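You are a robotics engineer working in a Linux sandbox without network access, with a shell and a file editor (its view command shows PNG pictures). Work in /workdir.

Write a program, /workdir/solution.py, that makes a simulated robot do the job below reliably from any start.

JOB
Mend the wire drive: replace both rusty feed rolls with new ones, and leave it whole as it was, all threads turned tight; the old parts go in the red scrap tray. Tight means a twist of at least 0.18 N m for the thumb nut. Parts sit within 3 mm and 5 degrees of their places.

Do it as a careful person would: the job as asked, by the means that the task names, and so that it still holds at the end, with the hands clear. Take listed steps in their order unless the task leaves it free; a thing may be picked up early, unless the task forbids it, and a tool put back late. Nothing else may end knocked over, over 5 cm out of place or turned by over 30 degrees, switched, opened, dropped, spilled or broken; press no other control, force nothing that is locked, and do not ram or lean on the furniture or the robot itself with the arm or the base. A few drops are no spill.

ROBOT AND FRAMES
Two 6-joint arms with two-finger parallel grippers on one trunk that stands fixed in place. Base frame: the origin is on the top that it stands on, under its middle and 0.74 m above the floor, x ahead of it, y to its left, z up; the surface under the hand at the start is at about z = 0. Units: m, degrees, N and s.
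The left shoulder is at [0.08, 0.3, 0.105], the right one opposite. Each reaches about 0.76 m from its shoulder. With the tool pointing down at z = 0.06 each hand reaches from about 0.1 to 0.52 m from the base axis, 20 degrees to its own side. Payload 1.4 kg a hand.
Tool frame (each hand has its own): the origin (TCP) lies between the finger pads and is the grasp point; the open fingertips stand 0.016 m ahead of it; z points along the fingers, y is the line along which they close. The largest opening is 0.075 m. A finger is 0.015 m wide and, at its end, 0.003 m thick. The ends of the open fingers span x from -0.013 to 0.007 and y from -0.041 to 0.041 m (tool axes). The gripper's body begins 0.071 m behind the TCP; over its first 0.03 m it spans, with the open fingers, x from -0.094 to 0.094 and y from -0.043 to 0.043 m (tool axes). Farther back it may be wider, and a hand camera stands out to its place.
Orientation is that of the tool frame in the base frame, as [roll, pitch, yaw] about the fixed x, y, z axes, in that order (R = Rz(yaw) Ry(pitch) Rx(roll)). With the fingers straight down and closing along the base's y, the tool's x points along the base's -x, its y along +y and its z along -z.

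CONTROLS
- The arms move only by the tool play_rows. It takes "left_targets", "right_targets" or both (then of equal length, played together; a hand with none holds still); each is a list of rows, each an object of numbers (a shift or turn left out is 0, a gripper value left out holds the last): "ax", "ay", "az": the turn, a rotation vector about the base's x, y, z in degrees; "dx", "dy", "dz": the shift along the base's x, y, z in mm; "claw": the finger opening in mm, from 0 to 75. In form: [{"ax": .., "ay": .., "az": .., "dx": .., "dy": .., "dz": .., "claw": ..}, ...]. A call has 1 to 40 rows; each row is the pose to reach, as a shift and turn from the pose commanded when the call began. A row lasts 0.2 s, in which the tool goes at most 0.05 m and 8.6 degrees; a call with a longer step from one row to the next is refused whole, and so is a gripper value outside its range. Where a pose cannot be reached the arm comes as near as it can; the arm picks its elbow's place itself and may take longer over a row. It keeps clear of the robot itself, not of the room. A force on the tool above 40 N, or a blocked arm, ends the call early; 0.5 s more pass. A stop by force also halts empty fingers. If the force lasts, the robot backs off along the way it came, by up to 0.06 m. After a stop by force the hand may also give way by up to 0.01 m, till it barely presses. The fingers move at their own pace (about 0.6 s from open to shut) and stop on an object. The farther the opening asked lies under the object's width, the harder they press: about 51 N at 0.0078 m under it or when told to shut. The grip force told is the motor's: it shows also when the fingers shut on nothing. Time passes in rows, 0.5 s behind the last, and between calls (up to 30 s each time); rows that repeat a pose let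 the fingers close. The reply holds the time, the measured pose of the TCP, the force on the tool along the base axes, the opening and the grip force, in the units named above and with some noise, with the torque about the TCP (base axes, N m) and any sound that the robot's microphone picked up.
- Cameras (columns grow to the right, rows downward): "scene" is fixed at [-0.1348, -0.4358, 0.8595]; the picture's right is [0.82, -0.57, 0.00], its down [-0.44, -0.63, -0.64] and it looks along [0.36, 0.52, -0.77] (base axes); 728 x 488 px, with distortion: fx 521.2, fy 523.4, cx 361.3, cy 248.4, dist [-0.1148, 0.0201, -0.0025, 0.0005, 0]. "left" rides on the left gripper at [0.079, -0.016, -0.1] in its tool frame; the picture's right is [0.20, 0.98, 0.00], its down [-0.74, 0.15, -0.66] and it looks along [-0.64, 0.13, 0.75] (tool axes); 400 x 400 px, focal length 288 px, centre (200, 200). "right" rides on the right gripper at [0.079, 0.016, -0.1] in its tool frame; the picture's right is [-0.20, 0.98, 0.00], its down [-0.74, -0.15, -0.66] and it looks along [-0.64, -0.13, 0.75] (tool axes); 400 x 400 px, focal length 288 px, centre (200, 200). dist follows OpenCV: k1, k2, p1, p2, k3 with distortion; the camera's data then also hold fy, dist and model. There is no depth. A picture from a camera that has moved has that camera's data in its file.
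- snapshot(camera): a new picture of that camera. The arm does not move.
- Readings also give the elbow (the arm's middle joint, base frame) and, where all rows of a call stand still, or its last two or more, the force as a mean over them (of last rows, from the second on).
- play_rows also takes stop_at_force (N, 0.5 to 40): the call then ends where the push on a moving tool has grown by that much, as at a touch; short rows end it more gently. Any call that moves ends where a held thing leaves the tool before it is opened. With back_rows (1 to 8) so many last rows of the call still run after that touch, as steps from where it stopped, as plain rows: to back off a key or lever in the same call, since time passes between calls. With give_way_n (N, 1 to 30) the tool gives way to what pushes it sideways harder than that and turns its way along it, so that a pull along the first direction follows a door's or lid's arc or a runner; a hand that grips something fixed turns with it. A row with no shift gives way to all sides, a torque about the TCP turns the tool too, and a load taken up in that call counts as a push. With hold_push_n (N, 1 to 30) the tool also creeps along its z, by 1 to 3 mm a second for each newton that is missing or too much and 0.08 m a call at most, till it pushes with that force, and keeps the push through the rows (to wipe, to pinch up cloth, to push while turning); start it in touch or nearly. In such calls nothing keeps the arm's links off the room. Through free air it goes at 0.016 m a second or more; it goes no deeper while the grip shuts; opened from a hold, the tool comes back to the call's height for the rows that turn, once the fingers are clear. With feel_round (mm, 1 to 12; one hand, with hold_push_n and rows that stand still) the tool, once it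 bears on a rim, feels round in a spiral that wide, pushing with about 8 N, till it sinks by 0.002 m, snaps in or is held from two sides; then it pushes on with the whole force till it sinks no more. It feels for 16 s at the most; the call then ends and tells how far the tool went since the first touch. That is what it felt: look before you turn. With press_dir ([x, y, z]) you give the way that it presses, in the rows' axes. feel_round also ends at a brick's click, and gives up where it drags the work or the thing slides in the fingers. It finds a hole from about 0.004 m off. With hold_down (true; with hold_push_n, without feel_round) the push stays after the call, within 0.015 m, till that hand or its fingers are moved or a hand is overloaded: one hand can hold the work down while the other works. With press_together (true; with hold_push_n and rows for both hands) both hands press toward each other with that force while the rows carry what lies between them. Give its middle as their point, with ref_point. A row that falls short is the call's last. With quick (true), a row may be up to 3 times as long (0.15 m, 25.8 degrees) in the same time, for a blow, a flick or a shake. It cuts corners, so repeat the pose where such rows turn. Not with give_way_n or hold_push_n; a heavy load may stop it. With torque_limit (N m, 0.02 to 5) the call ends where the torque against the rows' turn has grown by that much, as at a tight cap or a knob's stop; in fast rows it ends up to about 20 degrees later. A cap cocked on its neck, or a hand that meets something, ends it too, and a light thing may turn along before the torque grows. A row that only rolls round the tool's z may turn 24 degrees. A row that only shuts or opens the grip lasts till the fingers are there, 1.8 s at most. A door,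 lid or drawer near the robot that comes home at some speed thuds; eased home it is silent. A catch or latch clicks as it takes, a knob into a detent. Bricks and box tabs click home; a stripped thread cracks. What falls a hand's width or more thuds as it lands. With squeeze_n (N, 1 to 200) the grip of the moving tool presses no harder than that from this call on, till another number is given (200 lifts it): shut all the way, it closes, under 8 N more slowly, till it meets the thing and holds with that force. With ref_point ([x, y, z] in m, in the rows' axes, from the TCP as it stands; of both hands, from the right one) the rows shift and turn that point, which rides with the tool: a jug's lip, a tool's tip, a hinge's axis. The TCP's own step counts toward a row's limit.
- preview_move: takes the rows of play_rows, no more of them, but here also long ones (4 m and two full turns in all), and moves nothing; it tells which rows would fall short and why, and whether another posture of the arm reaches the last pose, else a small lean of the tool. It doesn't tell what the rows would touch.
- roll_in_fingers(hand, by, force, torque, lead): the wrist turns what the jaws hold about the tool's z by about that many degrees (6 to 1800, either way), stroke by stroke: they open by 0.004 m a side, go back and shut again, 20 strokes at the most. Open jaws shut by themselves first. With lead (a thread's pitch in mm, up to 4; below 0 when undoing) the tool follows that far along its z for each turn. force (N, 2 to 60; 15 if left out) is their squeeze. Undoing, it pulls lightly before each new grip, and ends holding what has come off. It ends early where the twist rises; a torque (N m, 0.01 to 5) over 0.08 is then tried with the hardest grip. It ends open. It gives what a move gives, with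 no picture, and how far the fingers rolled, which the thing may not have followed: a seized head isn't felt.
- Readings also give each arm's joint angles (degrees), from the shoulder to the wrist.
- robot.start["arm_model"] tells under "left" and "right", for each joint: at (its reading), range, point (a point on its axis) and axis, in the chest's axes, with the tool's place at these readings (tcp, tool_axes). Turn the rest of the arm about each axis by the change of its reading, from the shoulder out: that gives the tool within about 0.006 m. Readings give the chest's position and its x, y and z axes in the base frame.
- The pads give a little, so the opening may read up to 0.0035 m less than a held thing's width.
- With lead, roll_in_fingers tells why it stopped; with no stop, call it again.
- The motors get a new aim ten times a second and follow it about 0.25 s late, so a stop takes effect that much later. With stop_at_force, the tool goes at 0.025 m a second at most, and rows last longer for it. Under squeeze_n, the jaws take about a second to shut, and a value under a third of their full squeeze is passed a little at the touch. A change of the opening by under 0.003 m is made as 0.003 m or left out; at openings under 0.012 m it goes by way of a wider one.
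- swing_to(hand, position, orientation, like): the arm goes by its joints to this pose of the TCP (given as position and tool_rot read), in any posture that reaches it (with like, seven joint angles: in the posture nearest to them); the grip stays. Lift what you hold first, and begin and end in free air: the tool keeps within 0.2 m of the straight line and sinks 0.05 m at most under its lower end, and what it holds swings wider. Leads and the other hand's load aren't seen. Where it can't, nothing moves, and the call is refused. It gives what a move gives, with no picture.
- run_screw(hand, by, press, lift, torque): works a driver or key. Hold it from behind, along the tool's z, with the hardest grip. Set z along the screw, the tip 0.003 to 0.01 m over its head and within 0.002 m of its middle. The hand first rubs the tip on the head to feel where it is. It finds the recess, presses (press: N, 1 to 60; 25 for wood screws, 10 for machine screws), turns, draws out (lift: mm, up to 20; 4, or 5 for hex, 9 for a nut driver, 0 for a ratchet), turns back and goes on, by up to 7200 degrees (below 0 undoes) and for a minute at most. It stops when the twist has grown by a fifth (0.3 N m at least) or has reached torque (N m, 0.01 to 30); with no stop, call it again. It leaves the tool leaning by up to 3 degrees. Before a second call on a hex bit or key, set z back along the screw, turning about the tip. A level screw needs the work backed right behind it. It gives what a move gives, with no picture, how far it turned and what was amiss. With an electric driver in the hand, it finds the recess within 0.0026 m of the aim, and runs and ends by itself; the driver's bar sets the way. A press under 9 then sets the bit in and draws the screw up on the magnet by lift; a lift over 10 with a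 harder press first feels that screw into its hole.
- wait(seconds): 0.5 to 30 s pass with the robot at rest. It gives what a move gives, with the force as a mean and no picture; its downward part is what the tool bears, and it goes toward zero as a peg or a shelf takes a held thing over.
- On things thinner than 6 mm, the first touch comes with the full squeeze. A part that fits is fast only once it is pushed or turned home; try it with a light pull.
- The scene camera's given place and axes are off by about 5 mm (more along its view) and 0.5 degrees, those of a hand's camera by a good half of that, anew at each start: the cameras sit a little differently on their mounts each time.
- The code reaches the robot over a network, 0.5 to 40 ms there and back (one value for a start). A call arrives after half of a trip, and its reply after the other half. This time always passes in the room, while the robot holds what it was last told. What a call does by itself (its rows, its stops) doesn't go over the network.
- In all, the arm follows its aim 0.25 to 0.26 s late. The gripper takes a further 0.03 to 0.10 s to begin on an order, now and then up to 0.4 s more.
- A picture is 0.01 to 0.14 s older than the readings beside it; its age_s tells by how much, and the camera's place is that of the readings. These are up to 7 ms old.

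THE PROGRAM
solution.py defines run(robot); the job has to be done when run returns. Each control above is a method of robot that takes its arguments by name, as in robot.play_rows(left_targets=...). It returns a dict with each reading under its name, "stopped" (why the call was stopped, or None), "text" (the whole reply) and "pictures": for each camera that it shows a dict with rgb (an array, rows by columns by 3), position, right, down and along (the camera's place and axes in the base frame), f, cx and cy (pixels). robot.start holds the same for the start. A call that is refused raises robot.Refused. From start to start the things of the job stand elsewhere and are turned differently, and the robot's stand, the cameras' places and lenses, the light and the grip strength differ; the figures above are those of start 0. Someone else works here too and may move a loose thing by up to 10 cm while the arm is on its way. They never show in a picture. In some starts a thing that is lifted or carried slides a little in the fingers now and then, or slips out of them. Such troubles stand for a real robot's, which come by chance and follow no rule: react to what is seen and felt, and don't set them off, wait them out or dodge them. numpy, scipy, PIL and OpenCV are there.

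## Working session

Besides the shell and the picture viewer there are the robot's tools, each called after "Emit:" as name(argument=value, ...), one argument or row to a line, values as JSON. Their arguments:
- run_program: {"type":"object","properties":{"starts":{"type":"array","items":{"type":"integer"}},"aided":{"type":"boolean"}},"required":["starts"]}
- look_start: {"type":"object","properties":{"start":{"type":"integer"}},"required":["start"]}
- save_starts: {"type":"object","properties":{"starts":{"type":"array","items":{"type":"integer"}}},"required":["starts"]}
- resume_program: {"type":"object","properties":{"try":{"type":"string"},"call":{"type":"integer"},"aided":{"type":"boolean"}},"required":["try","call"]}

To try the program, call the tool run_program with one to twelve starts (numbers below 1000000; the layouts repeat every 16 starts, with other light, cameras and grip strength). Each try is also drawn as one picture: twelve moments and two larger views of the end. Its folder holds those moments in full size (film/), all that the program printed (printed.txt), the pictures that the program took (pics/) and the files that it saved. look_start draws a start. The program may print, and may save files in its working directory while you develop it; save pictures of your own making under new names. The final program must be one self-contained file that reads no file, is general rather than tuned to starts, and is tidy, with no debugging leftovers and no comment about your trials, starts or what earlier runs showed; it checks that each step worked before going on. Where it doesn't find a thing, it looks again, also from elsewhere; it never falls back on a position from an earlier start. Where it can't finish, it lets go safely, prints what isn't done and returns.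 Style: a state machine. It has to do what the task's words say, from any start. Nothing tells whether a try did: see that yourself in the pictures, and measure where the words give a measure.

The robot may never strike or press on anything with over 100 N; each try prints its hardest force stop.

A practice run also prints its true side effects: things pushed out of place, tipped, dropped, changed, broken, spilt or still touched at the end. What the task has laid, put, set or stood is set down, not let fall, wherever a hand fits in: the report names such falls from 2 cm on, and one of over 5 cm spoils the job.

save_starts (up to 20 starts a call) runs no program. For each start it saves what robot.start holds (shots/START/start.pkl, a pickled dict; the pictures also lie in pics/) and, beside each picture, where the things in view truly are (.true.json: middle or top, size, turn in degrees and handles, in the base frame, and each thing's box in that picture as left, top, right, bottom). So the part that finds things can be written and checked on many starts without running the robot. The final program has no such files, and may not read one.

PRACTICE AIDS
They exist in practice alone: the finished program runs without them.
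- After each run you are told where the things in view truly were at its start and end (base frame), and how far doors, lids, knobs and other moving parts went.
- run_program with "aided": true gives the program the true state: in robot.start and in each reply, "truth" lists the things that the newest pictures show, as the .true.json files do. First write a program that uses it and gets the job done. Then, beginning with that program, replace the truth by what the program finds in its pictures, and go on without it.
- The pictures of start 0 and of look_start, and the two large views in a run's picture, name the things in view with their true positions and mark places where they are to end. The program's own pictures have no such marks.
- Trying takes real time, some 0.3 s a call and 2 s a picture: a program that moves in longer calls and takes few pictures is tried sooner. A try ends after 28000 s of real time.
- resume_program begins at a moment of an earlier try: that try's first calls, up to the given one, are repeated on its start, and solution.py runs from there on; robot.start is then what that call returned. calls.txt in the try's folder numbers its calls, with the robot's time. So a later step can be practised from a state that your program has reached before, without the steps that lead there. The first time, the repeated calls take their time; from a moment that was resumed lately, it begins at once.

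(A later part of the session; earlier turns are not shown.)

Emit:
run_program(
  starts=[400,401,402,403,404,405,406,407,408,409,410,411],
)

```text
start 400: the program ran to its end; ended at 991 s after 648 calls; force stops 0; side effects: none; picture: runs/063_start400/film.png
truly, at the start (base frame, m): new feed roll middle [0.147, -0.223, 0.006], turned -41.0 degrees; new feed roll middle [0.163, -0.049, 0.006], turned 6.0 degrees; roll guard middle [0.238, 0.0, 0.111], turned -90.0 degrees; scrap top [0.32, 0.3, 0.004], turned -90.0 degrees; red scrap tray middle [0.32, 0.3, 0.015], turned -90.0 degrees; peg board middle [0.25, -0.27, 0.01], turned -90.0 degrees; leaflet middle [0.625, 0.11, 0.133], turned -100.0 degrees
truly, at the end (base frame, m): roll guard middle [0.238, 0.0, 0.111], turned -90.0 degrees; rusty feed roll middle [0.318, 0.273, 0.01], turned -90.0 degrees; rusty feed roll middle [0.319, 0.33, 0.01], turned -71.0 degrees; scrap top [0.32, 0.3, 0.004], turned -90.0 degrees; red scrap tray middle [0.32, 0.3, 0.015], turned -90.0 degrees; peg board middle [0.25, -0.27, 0.01], turned -90.0 degrees
done: rusty rolls in the tray, 2 of 2
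done: new rolls on their shafts, 2 of 2
done: thumb nuts tight, 2 of 2
done: guard clicked home, 1 of 1

start 401: the program ran to its end; ended at 1102 s after 684 calls; force stops 0; side effects: none; picture: runs/063_start401/film.png
truly, at the start (base frame, m): new feed roll middle [0.433, -0.29, 0.006], turned 124.0 degrees; new feed roll middle [0.286, -0.463, 0.006], turned -33.0 degrees; roll guard middle [0.288, -0.05, 0.111], turned -90.0 degrees; rusty feed roll middle [0.304, -0.017, 0.096], turned -90.0 degrees; rusty feed roll middle [0.304, -0.083, 0.096], turned -90.0 degrees; scrap top [0.37, 0.25, 0.004], turned -90.0 degrees; red scrap tray middle [0.37, 0.25, 0.015], turned -90.0 degrees; peg board middle [0.3, -0.32, 0.01], turned -90.0 degrees; leaflet middle [0.67, -0.036, 0.133], turned -96.0 degrees
truly, at the end (base frame, m): new feed roll middle [0.304, -0.017, 0.096], turned 80.0 degrees; roll guard middle [0.288, -0.05, 0.111], turned -90.0 degrees; rusty feed roll middle [0.368, 0.222, 0.01], turned -20.0 degrees; rusty feed roll middle [0.369, 0.28, 0.01], turned -76.0 degrees; scrap top [0.37, 0.25, 0.004], turned -90.0 degrees; peg board middle [0.3, -0.32, 0.01], turned -90.0 degrees; red scrap tray middle [0.37, 0.25, 0.015], turned -90.0 degrees
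done: rusty rolls in the tray, 2 of 2
done: new rolls on their shafts, 2 of 2
done: thumb nuts tight, 2 of 2
done: guard clicked home, 1 of 1

start 402: the program ran to its end; ended at 1012 s after 650 calls; force stops 0; side effects: none; picture: runs/063_start402/film.png
truly, at the start (base frame, m): new feed roll middle [0.278, -0.081, 0.013], turned -5.0 degrees; new feed roll middle [0.101, 0.072, 0.006], turned 56.0 degrees; roll guard middle [0.188, 0.05, 0.111], turned -90.0 degrees; scrap top [0.27, 0.35, 0.004], turned -90.0 degrees; red scrap tray middle [0.27, 0.35, 0.015], turned -90.0 degrees; peg board middle [0.278, -0.174, 0.01], turned -67.0 degrees; leaflet middle [0.554, 0.157, 0.133], turned -88.0 degrees
truly, at the end (base frame, m): roll guard middle [0.188, 0.05, 0.111], turned -90.0 degrees; rusty feed roll middle [0.268, 0.321, 0.01], turned 20.0 degrees; rusty feed roll middle [0.27, 0.378, 0.01], turned 71.0 degrees; scrap top [0.27, 0.35, 0.004], turned -90.0 degrees; red scrap tray middle [0.27, 0.35, 0.015], turned -90.0 degrees; peg board middle [0.279, -0.174, 0.01], turned -68.0 degrees
GUARD_ON: the guard is not where it was
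done: rusty rolls in the tray, 2 of 2
done: new rolls on their shafts, 2 of 2
done: thumb nuts tight, 2 of 2
done: guard clicked home, 1 of 1

start 403: the program ran to its end; ended at 951 s after 649 calls; force stops 0; side effects: none; picture: runs/063_start403/film.png
truly, at the start (base frame, m): new feed roll middle [0.427, -0.239, 0.006], turned 134.0 degrees; new feed roll middle [0.227, -0.132, 0.006], turned -162.0 degrees; roll guard middle [0.288, 0.0, 0.111], turned -90.0 degrees; scrap top [0.37, 0.3, 0.004], turned -90.0 degrees; red scrap tray middle [0.37, 0.3, 0.015], turned -90.0 degrees; peg board middle [0.3, -0.27, 0.01], turned -90.0 degrees; leaflet middle [0.628, 0.013, 0.133], turned -105.0 degrees
truly, at the end (base frame, m): roll guard middle [0.288, 0.0, 0.111], turned -90.0 degrees; rusty feed roll middle [0.369, 0.27, 0.01], turned -10.0 degrees; rusty feed roll middle [0.369, 0.33, 0.01], turned 29.0 degrees; scrap top [0.37, 0.3, 0.004], turned -90.0 degrees; red scrap tray middle [0.37, 0.3, 0.015], turned -90.0 degrees; peg board middle [0.3, -0.27, 0.01], turned -90.0 degrees
done: rusty rolls in the tray, 2 of 2
done: new rolls on their shafts, 2 of 2
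done: thumb nuts tight, 2 of 2
done: guard clicked home, 1 of 1

start 404: the program ran to its end; ended at 1084 s after 686 calls; force stops 0; side effects: none; picture: runs/063_start404/film.png
truly, at the start (base frame, m): new feed roll middle [0.213, -0.101, 0.006], turned 35.0 degrees; new feed roll middle [0.172, -0.007, 0.006], turned 85.0 degrees; roll guard middle [0.238, 0.05, 0.111], turned -90.0 degrees; rusty feed roll middle [0.254, 0.083, 0.096], turned -90.0 degrees; rusty feed roll middle [0.254, 0.017, 0.096], turned -90.0 degrees; scrap top [0.32, 0.35, 0.004], turned -90.0 degrees; red scrap tray middle [0.32, 0.35, 0.015], turned -90.0 degrees; peg board middle [0.25, -0.22, 0.01], turned -90.0 degrees; leaflet middle [0.55, -0.02, 0.133], turned -99.0 degrees
truly, at the end (base frame, m): new feed roll middle [0.254, 0.017, 0.096], turned 37.0 degrees; new feed roll middle [0.254, 0.083, 0.096], turned 117.0 degrees; roll guard middle [0.238, 0.05, 0.111], turned -90.0 degrees; rusty feed roll middle [0.318, 0.32, 0.01], turned -11.0 degrees; rusty feed roll middle [0.318, 0.38, 0.01], turned -19.0 degrees; scrap top [0.32, 0.35, 0.004], turned -90.0 degrees; red scrap tray middle [0.32, 0.35, 0.015], turned -90.0 degrees; peg board middle [0.25, -0.22, 0.01], turned -90.0 degrees
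ROLL_ON: the new roll is not where it was
done: rusty rolls in the tray, 2 of 2
done: new rolls on their shafts, 2 of 2
done: thumb nuts tight, 2 of 2
done: guard clicked home, 1 of 1

start 405: the program ran to its end; ended at 1063 s after 668 calls; force stops 0; side effects: none; picture: runs/063_start405/film.png
truly, at the start (base frame, m): new feed roll middle [0.274, -0.376, 0.006], turned -124.0 degrees; new feed roll middle [0.457, -0.363, 0.014], turned -132.0 degrees; roll guard middle [0.288, -0.1, 0.111], turned -90.0 degrees; scrap top [0.37, 0.2, 0.004], turned -90.0 degrees; peg board middle [0.409, -0.344, 0.01], turned -83.0 degrees; red scrap tray middle [0.37, 0.2, 0.015], turned -90.0 degrees; leaflet middle [0.609, 0.008, 0.133], turned -72.0 degrees
truly, at the end (base frame, m): roll guard middle [0.288, -0.1, 0.111], turned -90.0 degrees; rusty feed roll middle [0.37, 0.172, 0.01], turned -70.0 degrees; rusty feed roll middle [0.371, 0.226, 0.01], turned -109.0 degrees; scrap top [0.37, 0.2, 0.004], turned -90.0 degrees; peg board middle [0.409, -0.344, 0.01], turned -83.0 degrees; red scrap tray middle [0.37, 0.2, 0.015], turned -90.0 degrees
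done: rusty rolls in the tray, 2 of 2
done: new rolls on their shafts, 2 of 2
done: thumb nuts tight, 2 of 2
done: guard clicked home, 1 of 1

start 406: the program ran to its end; ended at 989 s after 639 calls; force stops 0; side effects: none; picture: runs/063_start406/film.png
truly, at the start (base frame, m): new feed roll middle [0.21, -0.126, 0.006], turned -48.0 degrees; new feed roll middle [0.46, -0.191, 0.006], turned -32.0 degrees; roll guard middle [0.288, -0.1, 0.111], turned -90.0 degrees; scrap top [0.37, 0.2, 0.004], turned -90.0 degrees; red scrap tray middle [0.37, 0.2, 0.015], turned -90.0 degrees; peg board middle [0.3, -0.37, 0.01], turned -90.0 degrees; leaflet middle [0.671, -0.204, 0.133], turned -86.0 degrees
truly, at the end (base frame, m): roll guard middle [0.288, -0.1, 0.111], turned -90.0 degrees; rusty feed roll middle [0.37, 0.171, 0.01], turned -70.0 degrees; rusty feed roll middle [0.37, 0.228, 0.01], turned -109.0 degrees; scrap top [0.37, 0.2, 0.004], turned -90.0 degrees; peg board middle [0.3, -0.37, 0.01], turned -90.0 degrees; red scrap tray middle [0.37, 0.2, 0.015], turned -90.0 degrees
done: rusty rolls in the tray, 2 of 2
done: new rolls on their shafts, 2 of 2
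done: thumb nuts tight, 2 of 2
done: guard clicked home, 1 of 1

start 407: the program ran to its end; ended at 1101 s after 685 calls; force stops 0; side effects: none; picture: runs/063_start407/film.png
truly, at the start (base frame, m): new feed roll middle [0.236, -0.023, 0.006], turned 72.0 degrees; new feed roll middle [0.114, -0.113, 0.006], turned 166.0 degrees; roll guard middle [0.288, 0.1, 0.111], turned -90.0 degrees; scrap top [0.37, 0.4, 0.004], turned -90.0 degrees; red scrap tray middle [0.37, 0.4, 0.015], turned -90.0 degrees; peg board middle [0.3, -0.17, 0.01], turned -90.0 degrees; leaflet middle [0.622, 0.18, 0.133], turned -76.0 degrees
truly, at the end (base frame, m): roll guard middle [0.288, 0.1, 0.111], turned -90.0 degrees; rusty feed roll middle [0.369, 0.372, 0.01], turned 26.0 degrees; rusty feed roll middle [0.371, 0.427, 0.01], turned 75.0 degrees; scrap top [0.37, 0.4, 0.004], turned -90.0 degrees; red scrap tray middle [0.37, 0.4, 0.015], turned -90.0 degrees; peg board middle [0.3, -0.17, 0.01], turned -90.0 degrees
ROLL_ON: the new roll is not where it was
ROLL_ON: stopped in row 7 (left hand): the held thing left the tool; the commanded pose is now the measured one
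done: rusty rolls in the tray, 2 of 2
done: new rolls on their shafts, 2 of 2
done: thumb nuts tight, 2 of 2
done: guard clicked home, 1 of 1

start 408: the program ran to its end; ended at 1094 s after 674 calls; force stops 0; side effects: none; picture: runs/063_start408/film.png
truly, at the start (base frame, m): new feed roll middle [0.297, -0.144, 0.006], turned -52.0 degrees; new feed roll middle [0.086, -0.119, 0.006], turned 172.0 degrees; roll guard middle [0.188, 0.0, 0.111], turned -90.0 degrees; scrap top [0.27, 0.3, 0.004], turned -90.0 degrees; red scrap tray middle [0.27, 0.3, 0.015], turned -90.0 degrees; peg board middle [0.2, -0.27, 0.01], turned -90.0 degrees; leaflet middle [0.552, 0.015, 0.133], turned -94.0 degrees
truly, at the end (base frame, m): roll guard middle [0.188, 0.0, 0.111], turned -90.0 degrees; rusty feed roll middle [0.268, 0.27, 0.01], turned 30.0 degrees; rusty feed roll middle [0.268, 0.331, 0.01], turned -70.0 degrees; scrap top [0.27, 0.3, 0.004], turned -90.0 degrees; red scrap tray middle [0.27, 0.3, 0.015], turned -90.0 degrees; peg board middle [0.2, -0.27, 0.01], turned -90.0 degrees
NUT_ON: the thumb nut is not where it was
done: rusty rolls in the tray, 2 of 2
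done: new rolls on their shafts, 2 of 2
done: thumb nuts tight, 2 of 2
done: guard clicked home, 1 of 1

start 409: the program ran to its end; ended at 1007 s after 692 calls; force stops 0; side effects: none; picture: runs/063_start409/film.png
truly, at the start (base frame, m): new feed roll middle [0.363, -0.272, 0.006], turned 119.0 degrees; new feed roll middle [0.242, -0.208, 0.018], turned 42.0 degrees; roll guard middle [0.288, -0.05, 0.111], turned -90.0 degrees; rusty feed roll middle [0.304, -0.017, 0.096], turned -90.0 degrees; rusty feed roll middle [0.304, -0.083, 0.096], turned -90.0 degrees; scrap top [0.37, 0.25, 0.004], turned -90.0 degrees; red scrap tray middle [0.37, 0.25, 0.015], turned -90.0 degrees; peg board middle [0.189, -0.23, 0.01], turned -124.0 degrees; leaflet middle [0.642, -0.156, 0.133], turned -87.0 degrees
truly, at the end (base frame, m): new feed roll middle [0.304, -0.017, 0.096], turned 177.0 degrees; new feed roll middle [0.304, -0.083, 0.096], turned -6.0 degrees; roll guard middle [0.288, -0.05, 0.111], turned -90.0 degrees; rusty feed roll middle [0.368, 0.222, 0.01], turned 40.0 degrees; rusty feed roll middle [0.369, 0.281, 0.01], turned 30.0 degrees; scrap top [0.37, 0.25, 0.004], turned -90.0 degrees; red scrap tray middle [0.37, 0.25, 0.015], turned -90.0 degrees; peg board middle [0.185, -0.235, 0.01], turned -125.0 degrees
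done: rusty rolls in the tray, 2 of 2
done: new rolls on their shafts, 2 of 2
done: thumb nuts tight, 2 of 2
done: guard clicked home, 1 of 1

start 410: the program ran to its end; ended at 1017 s after 659 calls; force stops 0; side effects: none; picture: runs/063_start410/film.png
truly, at the start (base frame, m): new feed roll middle [0.183, -0.173, 0.006], turned -104.0 degrees; new feed roll middle [0.427, -0.313, 0.006], turned 27.0 degrees; thumb nut middle [0.304, -0.133, 0.111], turned -90.0 degrees; roll guard middle [0.288, -0.1, 0.111], turned -90.0 degrees; rusty feed roll middle [0.304, -0.067, 0.096], turned -90.0 degrees; rusty feed roll middle [0.304, -0.133, 0.096], turned -90.0 degrees; scrap top [0.37, 0.2, 0.004], turned -90.0 degrees; red scrap tray middle [0.37, 0.2, 0.015], turned -90.0 degrees; peg board middle [0.3, -0.37, 0.01], turned -90.0 degrees; leaflet middle [0.617, -0.047, 0.133], turned -93.0 degrees
truly, at the end (base frame, m): new feed roll middle [0.304, -0.067, 0.096], turned -176.0 degrees; new feed roll middle [0.304, -0.133, 0.096], turned 110.0 degrees; thumb nut middle [0.304, -0.133, 0.11], turned 32.0 degrees; roll guard middle [0.288, -0.1, 0.111], turned -90.0 degrees; rusty feed roll middle [0.37, 0.167, 0.01], turned -60.0 degrees; rusty feed roll middle [0.371, 0.237, 0.01], turned 20.0 degrees; scrap top [0.37, 0.2, 0.004], turned -90.0 degrees; peg board middle [0.3, -0.37, 0.01], turned -90.0 degrees; red scrap tray middle [0.37, 0.2, 0.015], turned -90.0 degrees
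done: rusty rolls in the tray, 2 of 2
done: new rolls on their shafts, 2 of 2
done: thumb nuts tight, 2 of 2
done: guard clicked home, 1 of 1

start 411: the program ran to its end; ended at 967 s after 626 calls; force stops 0; side effects: none; picture: runs/063_start411/film.png
truly, at the start (base frame, m): new feed roll middle [0.114, -0.105, 0.006], turned 7.0 degrees; new feed roll middle [0.336, 0.03, 0.006], turned -165.0 degrees; roll guard middle [0.188, 0.1, 0.111], turned -90.0 degrees; scrap top [0.27, 0.4, 0.004], turned -90.0 degrees; red scrap tray middle [0.27, 0.4, 0.015], turned -90.0 degrees; peg board middle [0.2, -0.17, 0.01], turned -90.0 degrees; leaflet middle [0.54, 0.025, 0.133], turned -82.0 degrees
truly, at the end (base frame, m): roll guard middle [0.188, 0.1, 0.111], turned -90.0 degrees; rusty feed roll middle [0.269, 0.37, 0.01], turned 10.0 degrees; rusty feed roll middle [0.271, 0.427, 0.01], turned 81.0 degrees; scrap top [0.27, 0.4, 0.004], turned -90.0 degrees; red scrap tray middle [0.27, 0.4, 0.015], turned -90.0 degrees; peg board middle [0.2, -0.17, 0.01], turned -90.0 degrees
done: rusty rolls in the tray, 2 of 2
done: new rolls on their shafts, 2 of 2
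done: thumb nuts tight, 2 of 2
done: guard clicked home, 1 of 1
```

```bash
cd /workdir; cmp solution.py dev/solution_clean_063.py && echo same; wc -l solution.py; ls runs | tail -15
```

```text
same
2529 solution.py
061_start354
061_start357
062_start345
063_start400
063_start401
063_start402
063_start403
063_start404
063_start405
063_start406
063_start407
063_start408
063_start409
063_start410
063_start411
```

View /workdir/runs/063_start407/film.png

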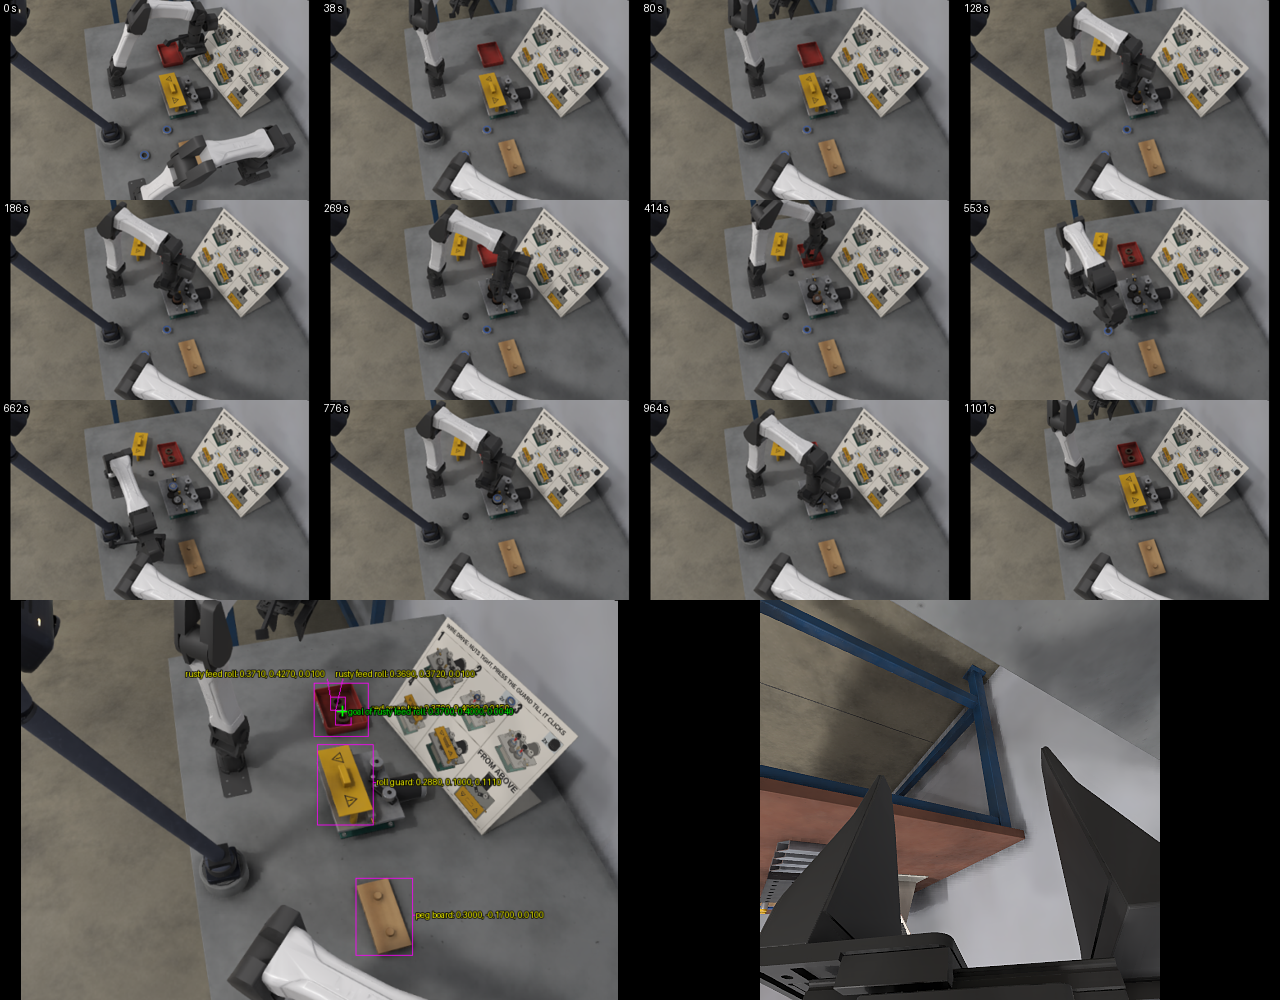

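Emit:
run_program(
  starts=[412,413,414,415,416,417,418,419,420,421,422,423],
  aided=false,
)

```text
start 412: the program ran to its end; ended at 1059 s after 662 calls; force stops 0; side effects: none; picture: runs/064_start412/film.png
truly, at the start (base frame, m): new feed roll middle [0.221, -0.29, 0.006], turned 75.0 degrees; new feed roll middle [0.285, -0.234, 0.006], turned 87.0 degrees; roll guard middle [0.288, -0.1, 0.111], turned -90.0 degrees; rusty feed roll middle [0.304, -0.067, 0.096], turned -90.0 degrees; rusty feed roll middle [0.304, -0.133, 0.096], turned -90.0 degrees; scrap top [0.37, 0.2, 0.004], turned -90.0 degrees; red scrap tray middle [0.37, 0.2, 0.015], turned -90.0 degrees; peg board middle [0.3, -0.37, 0.01], turned -90.0 degrees; leaflet middle [0.656, -0.046, 0.133], turned -91.0 degrees
truly, at the end (base frame, m): new feed roll middle [0.304, -0.133, 0.096], turned -178.0 degrees; roll guard middle [0.288, -0.1, 0.111], turned -90.0 degrees; rusty feed roll middle [0.369, 0.172, 0.01], turned -75.0 degrees; rusty feed roll middle [0.368, 0.23, 0.01], turned 56.0 degrees; scrap top [0.37, 0.2, 0.004], turned -90.0 degrees; peg board middle [0.3, -0.37, 0.01], turned -90.0 degrees; red scrap tray middle [0.37, 0.2, 0.015], turned -90.0 degrees
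SCRAP_ROLL: stopped in row 9 (left hand): the held thing left the tool; the commanded pose is now the measured one
NUT_ON: the thumb nut is not where it was
done: rusty rolls in the tray, 2 of 2
done: new rolls on their shafts, 2 of 2
done: thumb nuts tight, 2 of 2
done: guard clicked home, 1 of 1

start 413: the program ran to its end; ended at 1295 s after 831 calls; force stops 0; side effects: none; picture: runs/064_start413/film.png
truly, at the start (base frame, m): new feed roll middle [0.357, -0.3, 0.018], turned -49.0 degrees; new feed roll middle [0.393, -0.416, 0.006], turned -117.0 degrees; roll guard middle [0.288, -0.1, 0.111], turned -90.0 degrees; scrap top [0.37, 0.2, 0.004], turned -90.0 degrees; peg board middle [0.322, -0.291, 0.01], turned -130.0 degrees; red scrap tray middle [0.37, 0.2, 0.015], turned -90.0 degrees; leaflet middle [0.629, -0.021, 0.133], turned -88.0 degrees
truly, at the end (base frame, m): roll guard middle [0.288, -0.1, 0.111], turned -90.0 degrees; rusty feed roll middle [0.368, 0.173, 0.01], turned -79.0 degrees; rusty feed roll middle [0.37, 0.229, 0.01], turned -99.0 degrees; scrap top [0.37, 0.2, 0.004], turned -90.0 degrees; peg board middle [0.322, -0.289, 0.01], turned -130.0 degrees; red scrap tray middle [0.37, 0.2, 0.015], turned -90.0 degrees
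ROLL_ON: the new roll is not where it was
GUARD_ON: the guard is not where it was
GUARD_ON: the right hand fell short on its way
GUARD_ON: the right hand fell short on its way
GUARD_ON: the right hand fell short on its way
GUARD_ON: the right hand fell short on its way
GUARD_ON: the right hand fell short on its way
RECOVER: the right hand fell short on its way
done: rusty rolls in the tray, 2 of 2
done: new rolls on their shafts, 2 of 2
done: thumb nuts tight, 2 of 2
done: guard clicked home, 1 of 1

start 414: the program ran to its end; ended at 967 s after 644 calls; force stops 0; side effects: none; picture: runs/064_start414/film.png
truly, at the start (base frame, m): new feed roll middle [0.185, -0.064, 0.006], turned -102.0 degrees; roll guard middle [0.288, 0.0, 0.111], turned -90.0 degrees; scrap top [0.37, 0.3, 0.004], turned -90.0 degrees; red scrap tray middle [0.37, 0.3, 0.015], turned -90.0 degrees; peg board middle [0.3, -0.27, 0.01], turned -90.0 degrees; leaflet middle [0.622, -0.102, 0.133], turned -83.0 degrees
truly, at the end (base frame, m): roll guard middle [0.288, 0.0, 0.111], turned -90.0 degrees; rusty feed roll middle [0.369, 0.271, 0.01], turned -10.0 degrees; rusty feed roll middle [0.369, 0.33, 0.01], turned -60.0 degrees; scrap top [0.37, 0.3, 0.004], turned -90.0 degrees; red scrap tray middle [0.37, 0.3, 0.015], turned -90.0 degrees; peg board middle [0.3, -0.27, 0.01], turned -90.0 degrees
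done: rusty rolls in the tray, 2 of 2
done: new rolls on their shafts, 2 of 2
done: thumb nuts tight, 2 of 2
done: guard clicked home, 1 of 1

start 415: the program ran to its end; ended at 1057 s after 700 calls; force stops 0; side effects: none; picture: runs/064_start415/film.png
truly, at the start (base frame, m): new feed roll middle [0.418, -0.259, 0.006], turned -73.0 degrees; new feed roll middle [0.118, -0.153, 0.006], turned -52.0 degrees; roll guard middle [0.288, 0.0, 0.111], turned -90.0 degrees; scrap top [0.37, 0.3, 0.004], turned -90.0 degrees; red scrap tray middle [0.37, 0.3, 0.015], turned -90.0 degrees; peg board middle [0.3, -0.27, 0.01], turned -90.0 degrees; leaflet middle [0.66, -0.102, 0.133], turned -90.0 degrees
truly, at the end (base frame, m): roll guard middle [0.288, 0.0, 0.111], turned -90.0 degrees; rusty feed roll middle [0.368, 0.271, 0.01], turned 30.0 degrees; rusty feed roll middle [0.369, 0.332, 0.01], turned -71.0 degrees; scrap top [0.37, 0.3, 0.004], turned -90.0 degrees; red scrap tray middle [0.37, 0.3, 0.015], turned -90.0 degrees; peg board middle [0.3, -0.27, 0.01], turned -90.0 degrees
GUARD_OFF: stopped in row 10 (right hand): the held thing left the tool; the commanded pose is now the measured one
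done: rusty rolls in the tray, 2 of 2
done: new rolls on their shafts, 2 of 2
done: thumb nuts tight, 2 of 2
done: guard clicked home, 1 of 1

start 416: the program ran to its end; ended at 1007 s after 692 calls; force stops 0; side effects: none; picture: runs/064_start416/film.png
truly, at the start (base frame, m): new feed roll middle [0.147, -0.223, 0.006], turned -41.0 degrees; new feed roll middle [0.163, -0.049, 0.006], turned 6.0 degrees; roll guard middle [0.238, 0.0, 0.111], turned -90.0 degrees; scrap top [0.32, 0.3, 0.004], turned -90.0 degrees; red scrap tray middle [0.32, 0.3, 0.015], turned -90.0 degrees; peg board middle [0.25, -0.27, 0.01], turned -90.0 degrees; leaflet middle [0.625, 0.11, 0.133], turned -100.0 degrees
truly, at the end (base frame, m): roll guard middle [0.238, 0.0, 0.111], turned -90.0 degrees; rusty feed roll middle [0.32, 0.272, 0.01], turned 30.0 degrees; rusty feed roll middle [0.32, 0.331, 0.01], turned -70.0 degrees; scrap top [0.32, 0.3, 0.004], turned -90.0 degrees; red scrap tray middle [0.32, 0.3, 0.015], turned -90.0 degrees; peg board middle [0.25, -0.27, 0.01], turned -90.0 degrees
ROLL_ON: the new roll can't be made out beside its seat
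done: rusty rolls in the tray, 2 of 2
done: new rolls on their shafts, 2 of 2
done: thumb nuts tight, 2 of 2
done: guard clicked home, 1 of 1

start 417: the program ran to its end; ended at 1253 s after 782 calls; force stops 0; side effects: none; picture: runs/064_start417/film.png
truly, at the start (base frame, m): new feed roll middle [0.433, -0.29, 0.006], turned 124.0 degrees; new feed roll middle [0.286, -0.463, 0.006], turned -33.0 degrees; roll guard middle [0.288, -0.05, 0.111], turned -90.0 degrees; scrap top [0.37, 0.25, 0.004], turned -90.0 degrees; red scrap tray middle [0.37, 0.25, 0.015], turned -90.0 degrees; peg board middle [0.3, -0.32, 0.01], turned -90.0 degrees; leaflet middle [0.67, -0.036, 0.133], turned -96.0 degrees
truly, at the end (base frame, m): roll guard middle [0.288, -0.05, 0.111], turned -90.0 degrees; rusty feed roll middle [0.369, 0.22, 0.01], turned 27.0 degrees; rusty feed roll middle [0.369, 0.28, 0.01], turned 41.0 degrees; scrap top [0.37, 0.25, 0.004], turned -90.0 degrees; peg board middle [0.3, -0.32, 0.01], turned -90.0 degrees; red scrap tray middle [0.37, 0.25, 0.015], turned -90.0 degrees
ROLL_ON: the new roll is not where it was
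TIGHTEN: the right hand fell short on its way
done: rusty rolls in the tray, 2 of 2
done: new rolls on their shafts, 2 of 2
done: thumb nuts tight, 2 of 2
done: guard clicked home, 1 of 1

start 418: the program ran to its end; ended at 1048 s after 691 calls; force stops 0; side effects: none; picture: runs/064_start418/film.png
truly, at the start (base frame, m): new feed roll middle [0.278, -0.081, 0.013], turned -5.0 degrees; new feed roll middle [0.101, 0.072, 0.006], turned 56.0 degrees; roll guard middle [0.188, 0.05, 0.111], turned -90.0 degrees; scrap top [0.27, 0.35, 0.004], turned -90.0 degrees; red scrap tray middle [0.27, 0.35, 0.015], turned -90.0 degrees; peg board middle [0.278, -0.174, 0.01], turned -67.0 degrees; leaflet middle [0.554, 0.157, 0.133], turned -88.0 degrees
truly, at the end (base frame, m): roll guard middle [0.188, 0.05, 0.111], turned -90.0 degrees; rusty feed roll middle [0.268, 0.321, 0.01], turned 20.0 degrees; rusty feed roll middle [0.269, 0.379, 0.01], turned 75.0 degrees; scrap top [0.27, 0.35, 0.004], turned -90.0 degrees; red scrap tray middle [0.27, 0.35, 0.015], turned -90.0 degrees; peg board middle [0.278, -0.174, 0.01], turned -67.0 degrees
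ROLL_ON: the new roll can't be made out
done: rusty rolls in the tray, 2 of 2
done: new rolls on their shafts, 2 of 2
done: thumb nuts tight, 2 of 2
done: guard clicked home, 1 of 1

start 419: the program ran to its end; ended at 972 s after 648 calls; force stops 0; side effects: none; picture: runs/064_start419/film.png
truly, at the start (base frame, m): new feed roll middle [0.427, -0.239, 0.006], turned 134.0 degrees; new feed roll middle [0.227, -0.132, 0.006], turned -162.0 degrees; roll guard middle [0.288, 0.0, 0.111], turned -90.0 degrees; rusty feed roll middle [0.304, 0.033, 0.096], turned -90.0 degrees; rusty feed roll middle [0.304, -0.033, 0.096], turned -90.0 degrees; scrap top [0.37, 0.3, 0.004], turned -90.0 degrees; red scrap tray middle [0.37, 0.3, 0.015], turned -90.0 degrees; peg board middle [0.3, -0.27, 0.01], turned -90.0 degrees; leaflet middle [0.628, 0.013, 0.133], turned -105.0 degrees
truly, at the end (base frame, m): new feed roll middle [0.304, -0.033, 0.096], turned -145.0 degrees; new feed roll middle [0.304, 0.033, 0.096], turned -151.0 degrees; roll guard middle [0.288, 0.0, 0.111], turned -90.0 degrees; rusty feed roll middle [0.37, 0.27, 0.01], turned -10.0 degrees; rusty feed roll middle [0.37, 0.331, 0.01], turned -62.0 degrees; scrap top [0.37, 0.3, 0.004], turned -90.0 degrees; red scrap tray middle [0.37, 0.3, 0.015], turned -90.0 degrees; peg board middle [0.3, -0.27, 0.01], turned -90.0 degrees
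done: rusty rolls in the tray, 2 of 2
done: new rolls on their shafts, 2 of 2
done: thumb nuts tight, 2 of 2
done: guard clicked home, 1 of 1

start 420: the program ran to its end; ended at 1038 s after 682 calls; force stops 0; side effects: none; picture: runs/064_start420/film.png
truly, at the start (base frame, m): new feed roll middle [0.213, -0.101, 0.006], turned 35.0 degrees; new feed roll middle [0.172, -0.007, 0.006], turned 85.0 degrees; roll guard middle [0.238, 0.05, 0.111], turned -90.0 degrees; scrap top [0.32, 0.35, 0.004], turned -90.0 degrees; red scrap tray middle [0.32, 0.35, 0.015], turned -90.0 degrees; peg board middle [0.25, -0.22, 0.01], turned -90.0 degrees; leaflet middle [0.55, -0.02, 0.133], turned -99.0 degrees
truly, at the end (base frame, m): roll guard middle [0.238, 0.05, 0.111], turned -90.0 degrees; rusty feed roll middle [0.319, 0.319, 0.01], turned 30.0 degrees; rusty feed roll middle [0.32, 0.378, 0.01], turned 70.0 degrees; scrap top [0.32, 0.35, 0.004], turned -90.0 degrees; red scrap tray middle [0.32, 0.35, 0.015], turned -90.0 degrees; peg board middle [0.25, -0.22, 0.01], turned -90.0 degrees
ROLL_ON: the new roll is not where it was
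done: rusty rolls in the tray, 2 of 2
done: new rolls on their shafts, 2 of 2
done: thumb nuts tight, 2 of 2
done: guard clicked home, 1 of 1

start 421: the program ran to its end; ended at 1169 s after 731 calls; force stops 0; side effects: none; picture: runs/064_start421/film.png
truly, at the start (base frame, m): new feed roll middle [0.274, -0.376, 0.006], turned -124.0 degrees; new feed roll middle [0.457, -0.363, 0.014], turned -132.0 degrees; thumb nut middle [0.304, -0.067, 0.111], turned -90.0 degrees; thumb nut middle [0.304, -0.133, 0.111], turned -90.0 degrees; roll guard middle [0.288, -0.1, 0.111], turned -90.0 degrees; rusty feed roll middle [0.304, -0.067, 0.096], turned -90.0 degrees; rusty feed roll middle [0.304, -0.133, 0.096], turned -90.0 degrees; scrap top [0.37, 0.2, 0.004], turned -90.0 degrees; peg board middle [0.409, -0.344, 0.01], turned -83.0 degrees; red scrap tray middle [0.37, 0.2, 0.015], turned -90.0 degrees; leaflet middle [0.609, 0.008, 0.133], turned -72.0 degrees
truly, at the end (base frame, m): new feed roll middle [0.304, -0.067, 0.096], turned -39.0 degrees; new feed roll middle [0.304, -0.133, 0.096], turned -57.0 degrees; thumb nut middle [0.304, -0.133, 0.11], turned 20.0 degrees; thumb nut middle [0.304, -0.067, 0.11], turned 30.0 degrees; roll guard middle [0.288, -0.1, 0.111], turned -90.0 degrees; rusty feed roll middle [0.369, 0.173, 0.01], turned -83.0 degrees; rusty feed roll middle [0.369, 0.233, 0.01], turned -90.0 degrees; scrap top [0.37, 0.2, 0.004], turned -90.0 degrees; peg board middle [0.409, -0.344, 0.01], turned -83.0 degrees; red scrap tray middle [0.37, 0.2, 0.015], turned -90.0 degrees
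ROLL_ON: stopped in row 9 (right hand): the held thing left the tool; the commanded pose is now the measured one
done: rusty rolls in the tray, 2 of 2
done: new rolls on their shafts, 2 of 2
done: thumb nuts tight, 2 of 2
done: guard clicked home, 1 of 1

start 422: the program ran to its end; ended at 970 s after 651 calls; force stops 0; side effects: none; picture: runs/064_start422/film.png
truly, at the start (base frame, m): new feed roll middle [0.21, -0.126, 0.006], turned -48.0 degrees; new feed roll middle [0.46, -0.191, 0.006], turned -32.0 degrees; roll guard middle [0.288, -0.1, 0.111], turned -90.0 degrees; scrap top [0.37, 0.2, 0.004], turned -90.0 degrees; red scrap tray middle [0.37, 0.2, 0.015], turned -90.0 degrees; peg board middle [0.3, -0.37, 0.01], turned -90.0 degrees; leaflet middle [0.671, -0.204, 0.133], turned -86.0 degrees
truly, at the end (base frame, m): roll guard middle [0.288, -0.1, 0.111], turned -90.0 degrees; rusty feed roll middle [0.37, 0.173, 0.01], turned -70.0 degrees; rusty feed roll middle [0.371, 0.229, 0.01], turned -110.0 degrees; scrap top [0.37, 0.2, 0.004], turned -90.0 degrees; peg board middle [0.3, -0.37, 0.01], turned -90.0 degrees; red scrap tray middle [0.37, 0.2, 0.015], turned -90.0 degrees
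done: rusty rolls in the tray, 2 of 2
done: new rolls on their shafts, 2 of 2
done: thumb nuts tight, 2 of 2
done: guard clicked home, 1 of 1

start 423: the program ran to its end; ended at 948 s after 610 calls; force stops 0; side effects: none; picture: runs/064_start423/film.png
truly, at the start (base frame, m): new feed roll middle [0.236, -0.023, 0.006], turned 72.0 degrees; new feed roll middle [0.114, -0.113, 0.006], turned 166.0 degrees; roll guard middle [0.288, 0.1, 0.111], turned -90.0 degrees; scrap top [0.37, 0.4, 0.004], turned -90.0 degrees; red scrap tray middle [0.37, 0.4, 0.015], turned -90.0 degrees; peg board middle [0.3, -0.17, 0.01], turned -90.0 degrees; leaflet middle [0.622, 0.18, 0.133], turned -76.0 degrees
truly, at the end (base frame, m): roll guard middle [0.288, 0.1, 0.111], turned -90.0 degrees; rusty feed roll middle [0.369, 0.371, 0.01], turned 30.0 degrees; rusty feed roll middle [0.371, 0.429, 0.01], turned 60.0 degrees; scrap top [0.37, 0.4, 0.004], turned -90.0 degrees; red scrap tray middle [0.37, 0.4, 0.015], turned -90.0 degrees; peg board middle [0.3, -0.17, 0.01], turned -90.0 degrees
done: rusty rolls in the tray, 2 of 2
done: new rolls on their shafts, 2 of 2
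done: thumb nuts tight, 2 of 2
done: guard clicked home, 1 of 1
```

View /workdir/runs/064_start413/film.png

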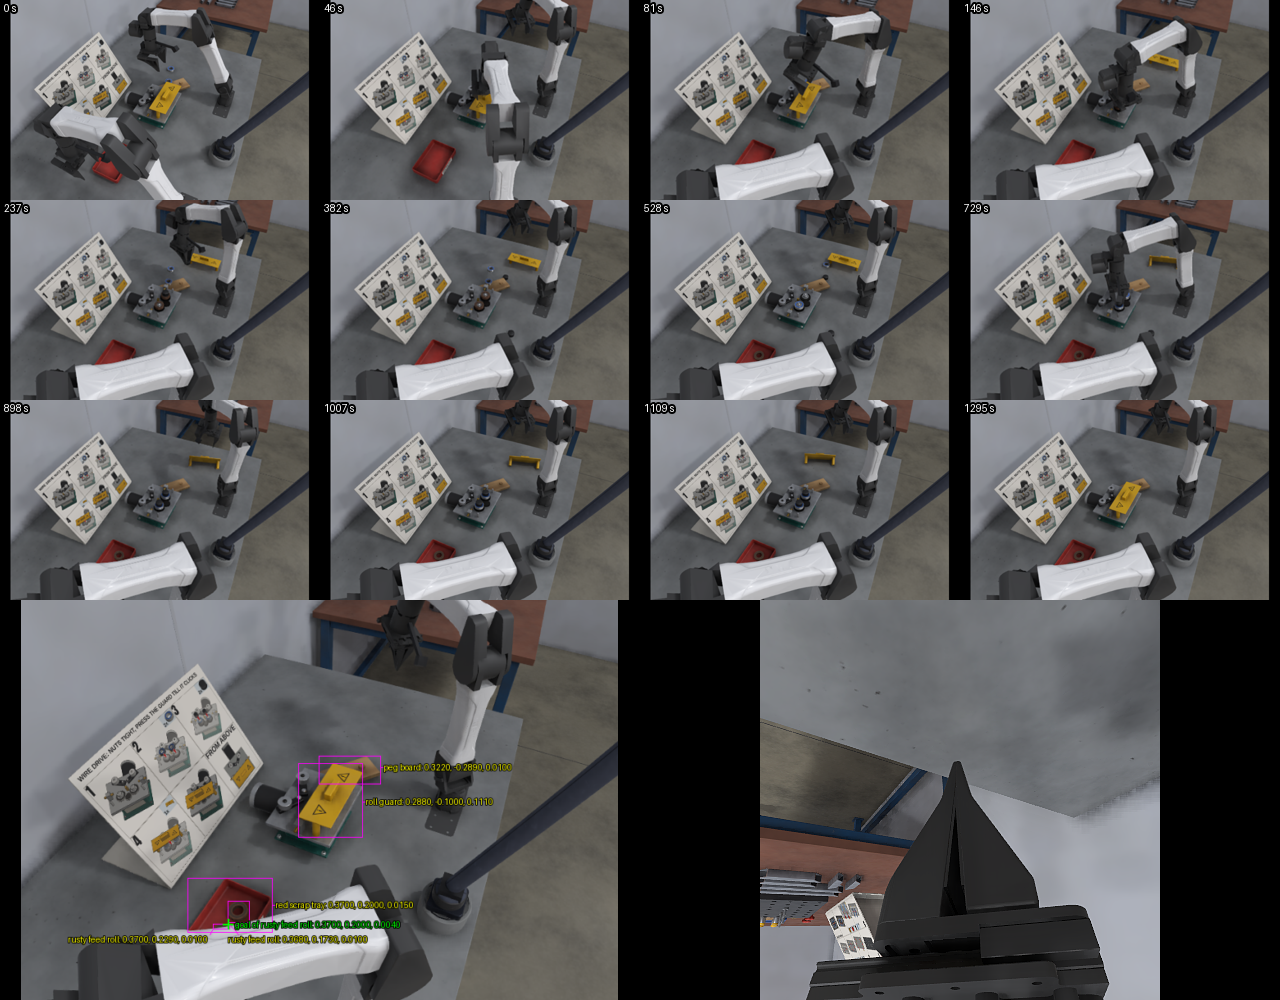

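View /workdir/runs/064_start412/film.png

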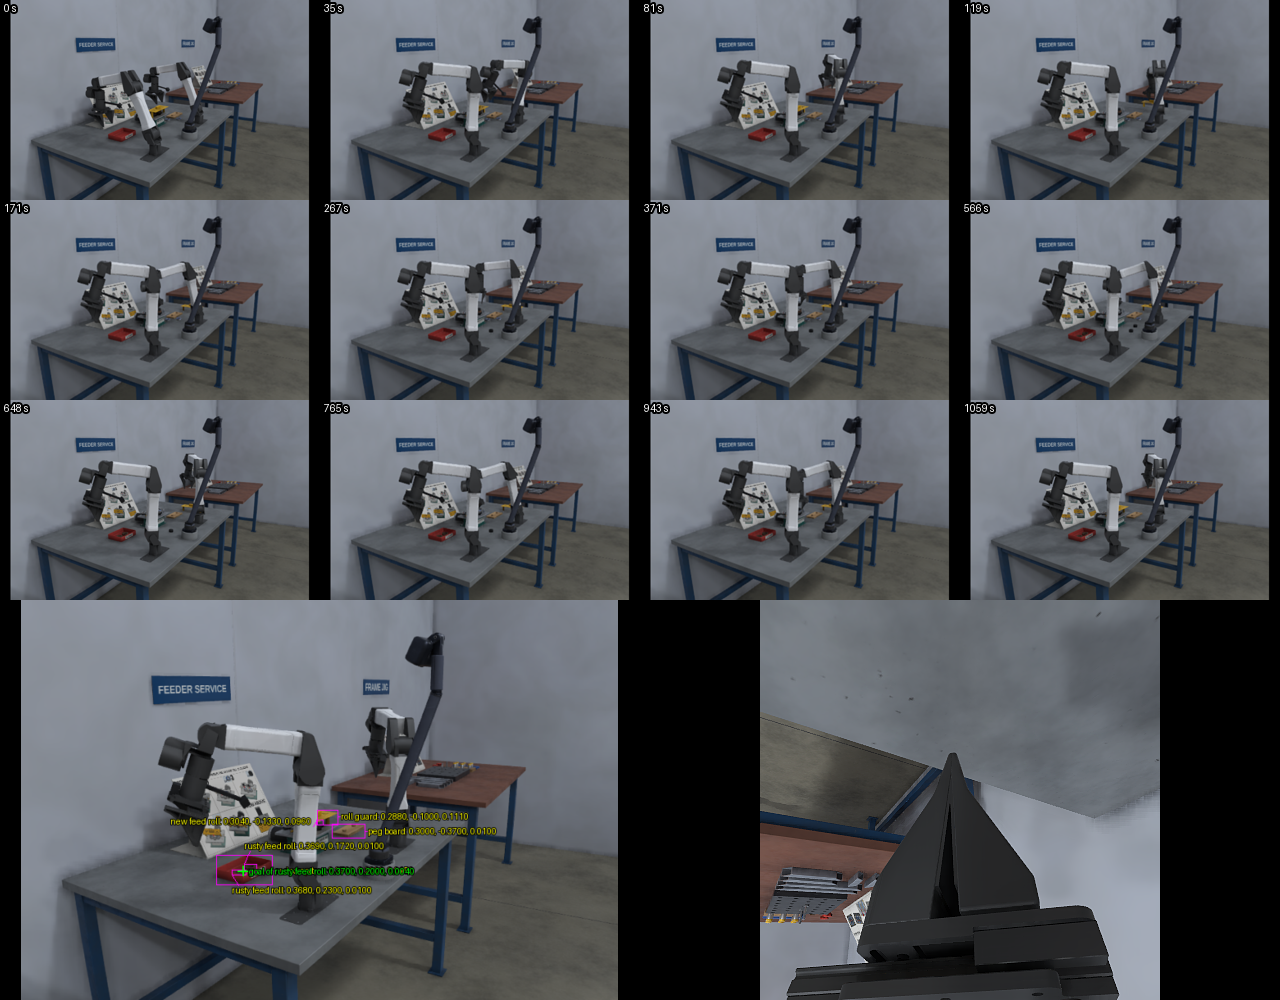

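View /workdir/runs/064_start415/film.png

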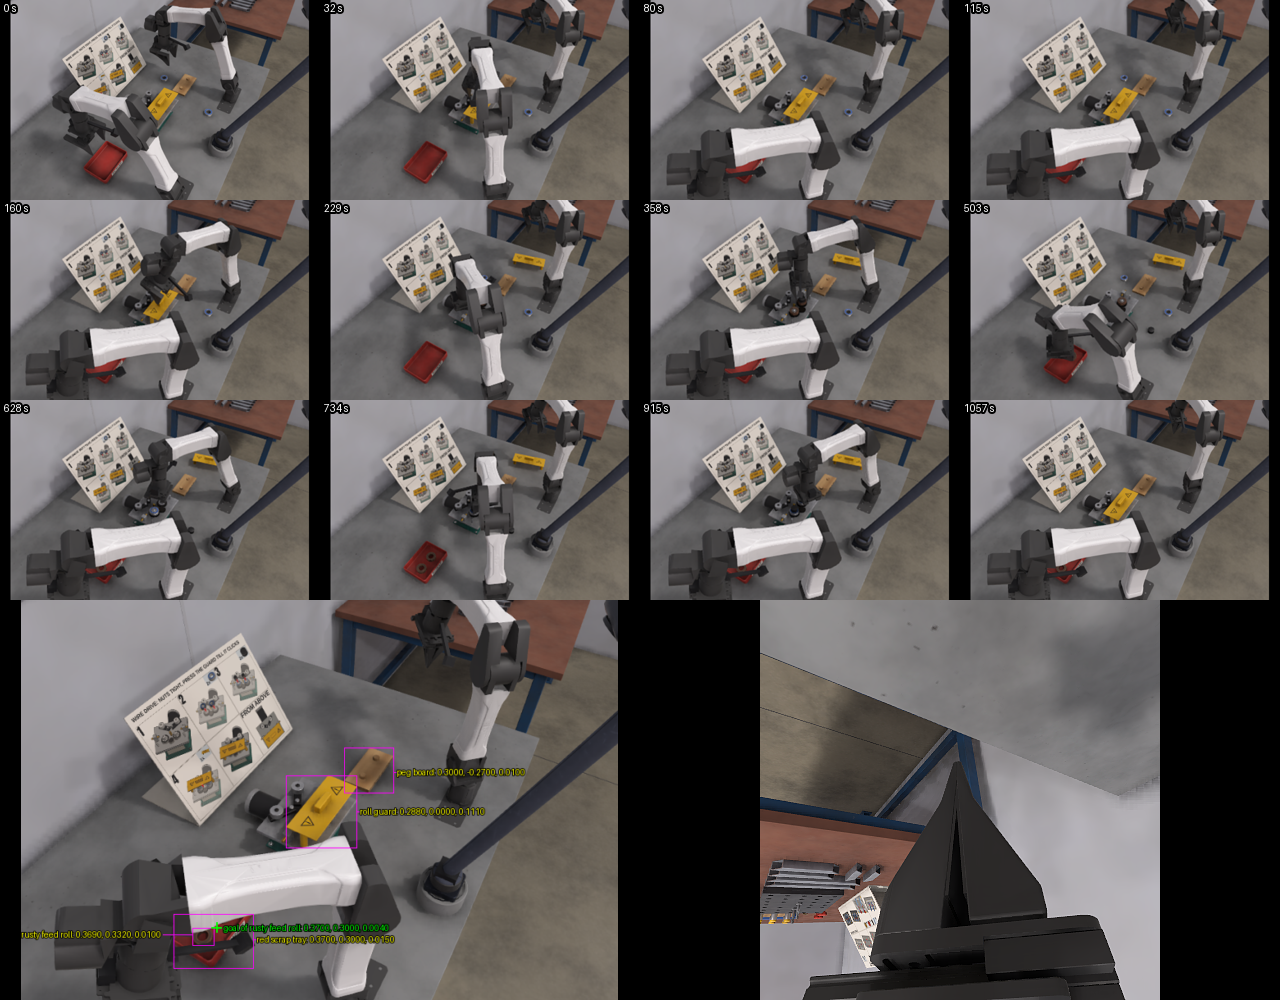

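```bash
cd /workdir; for s in 412 413 415 421; do echo "== $s"; cat runs/064_start$s/printed.txt; ls runs/064_start$s | head; done
```

```text
== 412
SCRAP_ROLL: stopped in row 9 (left hand): the held thing left the tool; the commanded pose is now the measured one
NUT_ON: the thumb nut is not where it was
done: rusty rolls in the tray, 2 of 2
done: new rolls on their shafts, 2 of 2
done: thumb nuts tight, 2 of 2
done: guard clicked home, 1 of 1
calls.txt
film
film.png
pics
printed.txt
solution.py
== 413
ROLL_ON: the new roll is not where it was
GUARD_ON: the guard is not where it was
GUARD_ON: the right hand fell short on its way
GUARD_ON: the right hand fell short on its way
GUARD_ON: the right hand fell short on its way
GUARD_ON: the right hand fell short on its way
GUARD_ON: the right hand fell short on its way
RECOVER: the right hand fell short on its way
done: rusty rolls in the tray, 2 of 2
done: new rolls on their shafts, 2 of 2
done: thumb nuts tight, 2 of 2
done: guard clicked home, 1 of 1
calls.txt
film
film.png
pics
printed.txt
solution.py
== 415
GUARD_OFF: stopped in row 10 (right hand): the held thing left the tool; the commanded pose is now the measured one
done: rusty rolls in the tray, 2 of 2
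done: new rolls on their shafts, 2 of 2
done: thumb nuts tight, 2 of 2
done: guard clicked home, 1 of 1
calls.txt
film
film.png
pics
printed.txt
solution.py
== 421
ROLL_ON: stopped in row 9 (right hand): the held thing left the tool; the commanded pose is now the measured one
done: rusty rolls in the tray, 2 of 2
done: new rolls on their shafts, 2 of 2
done: thumb nuts tight, 2 of 2
done: guard clicked home, 1 of 1
calls.txt
film
film.png
pics
printed.txt
solution.py
```

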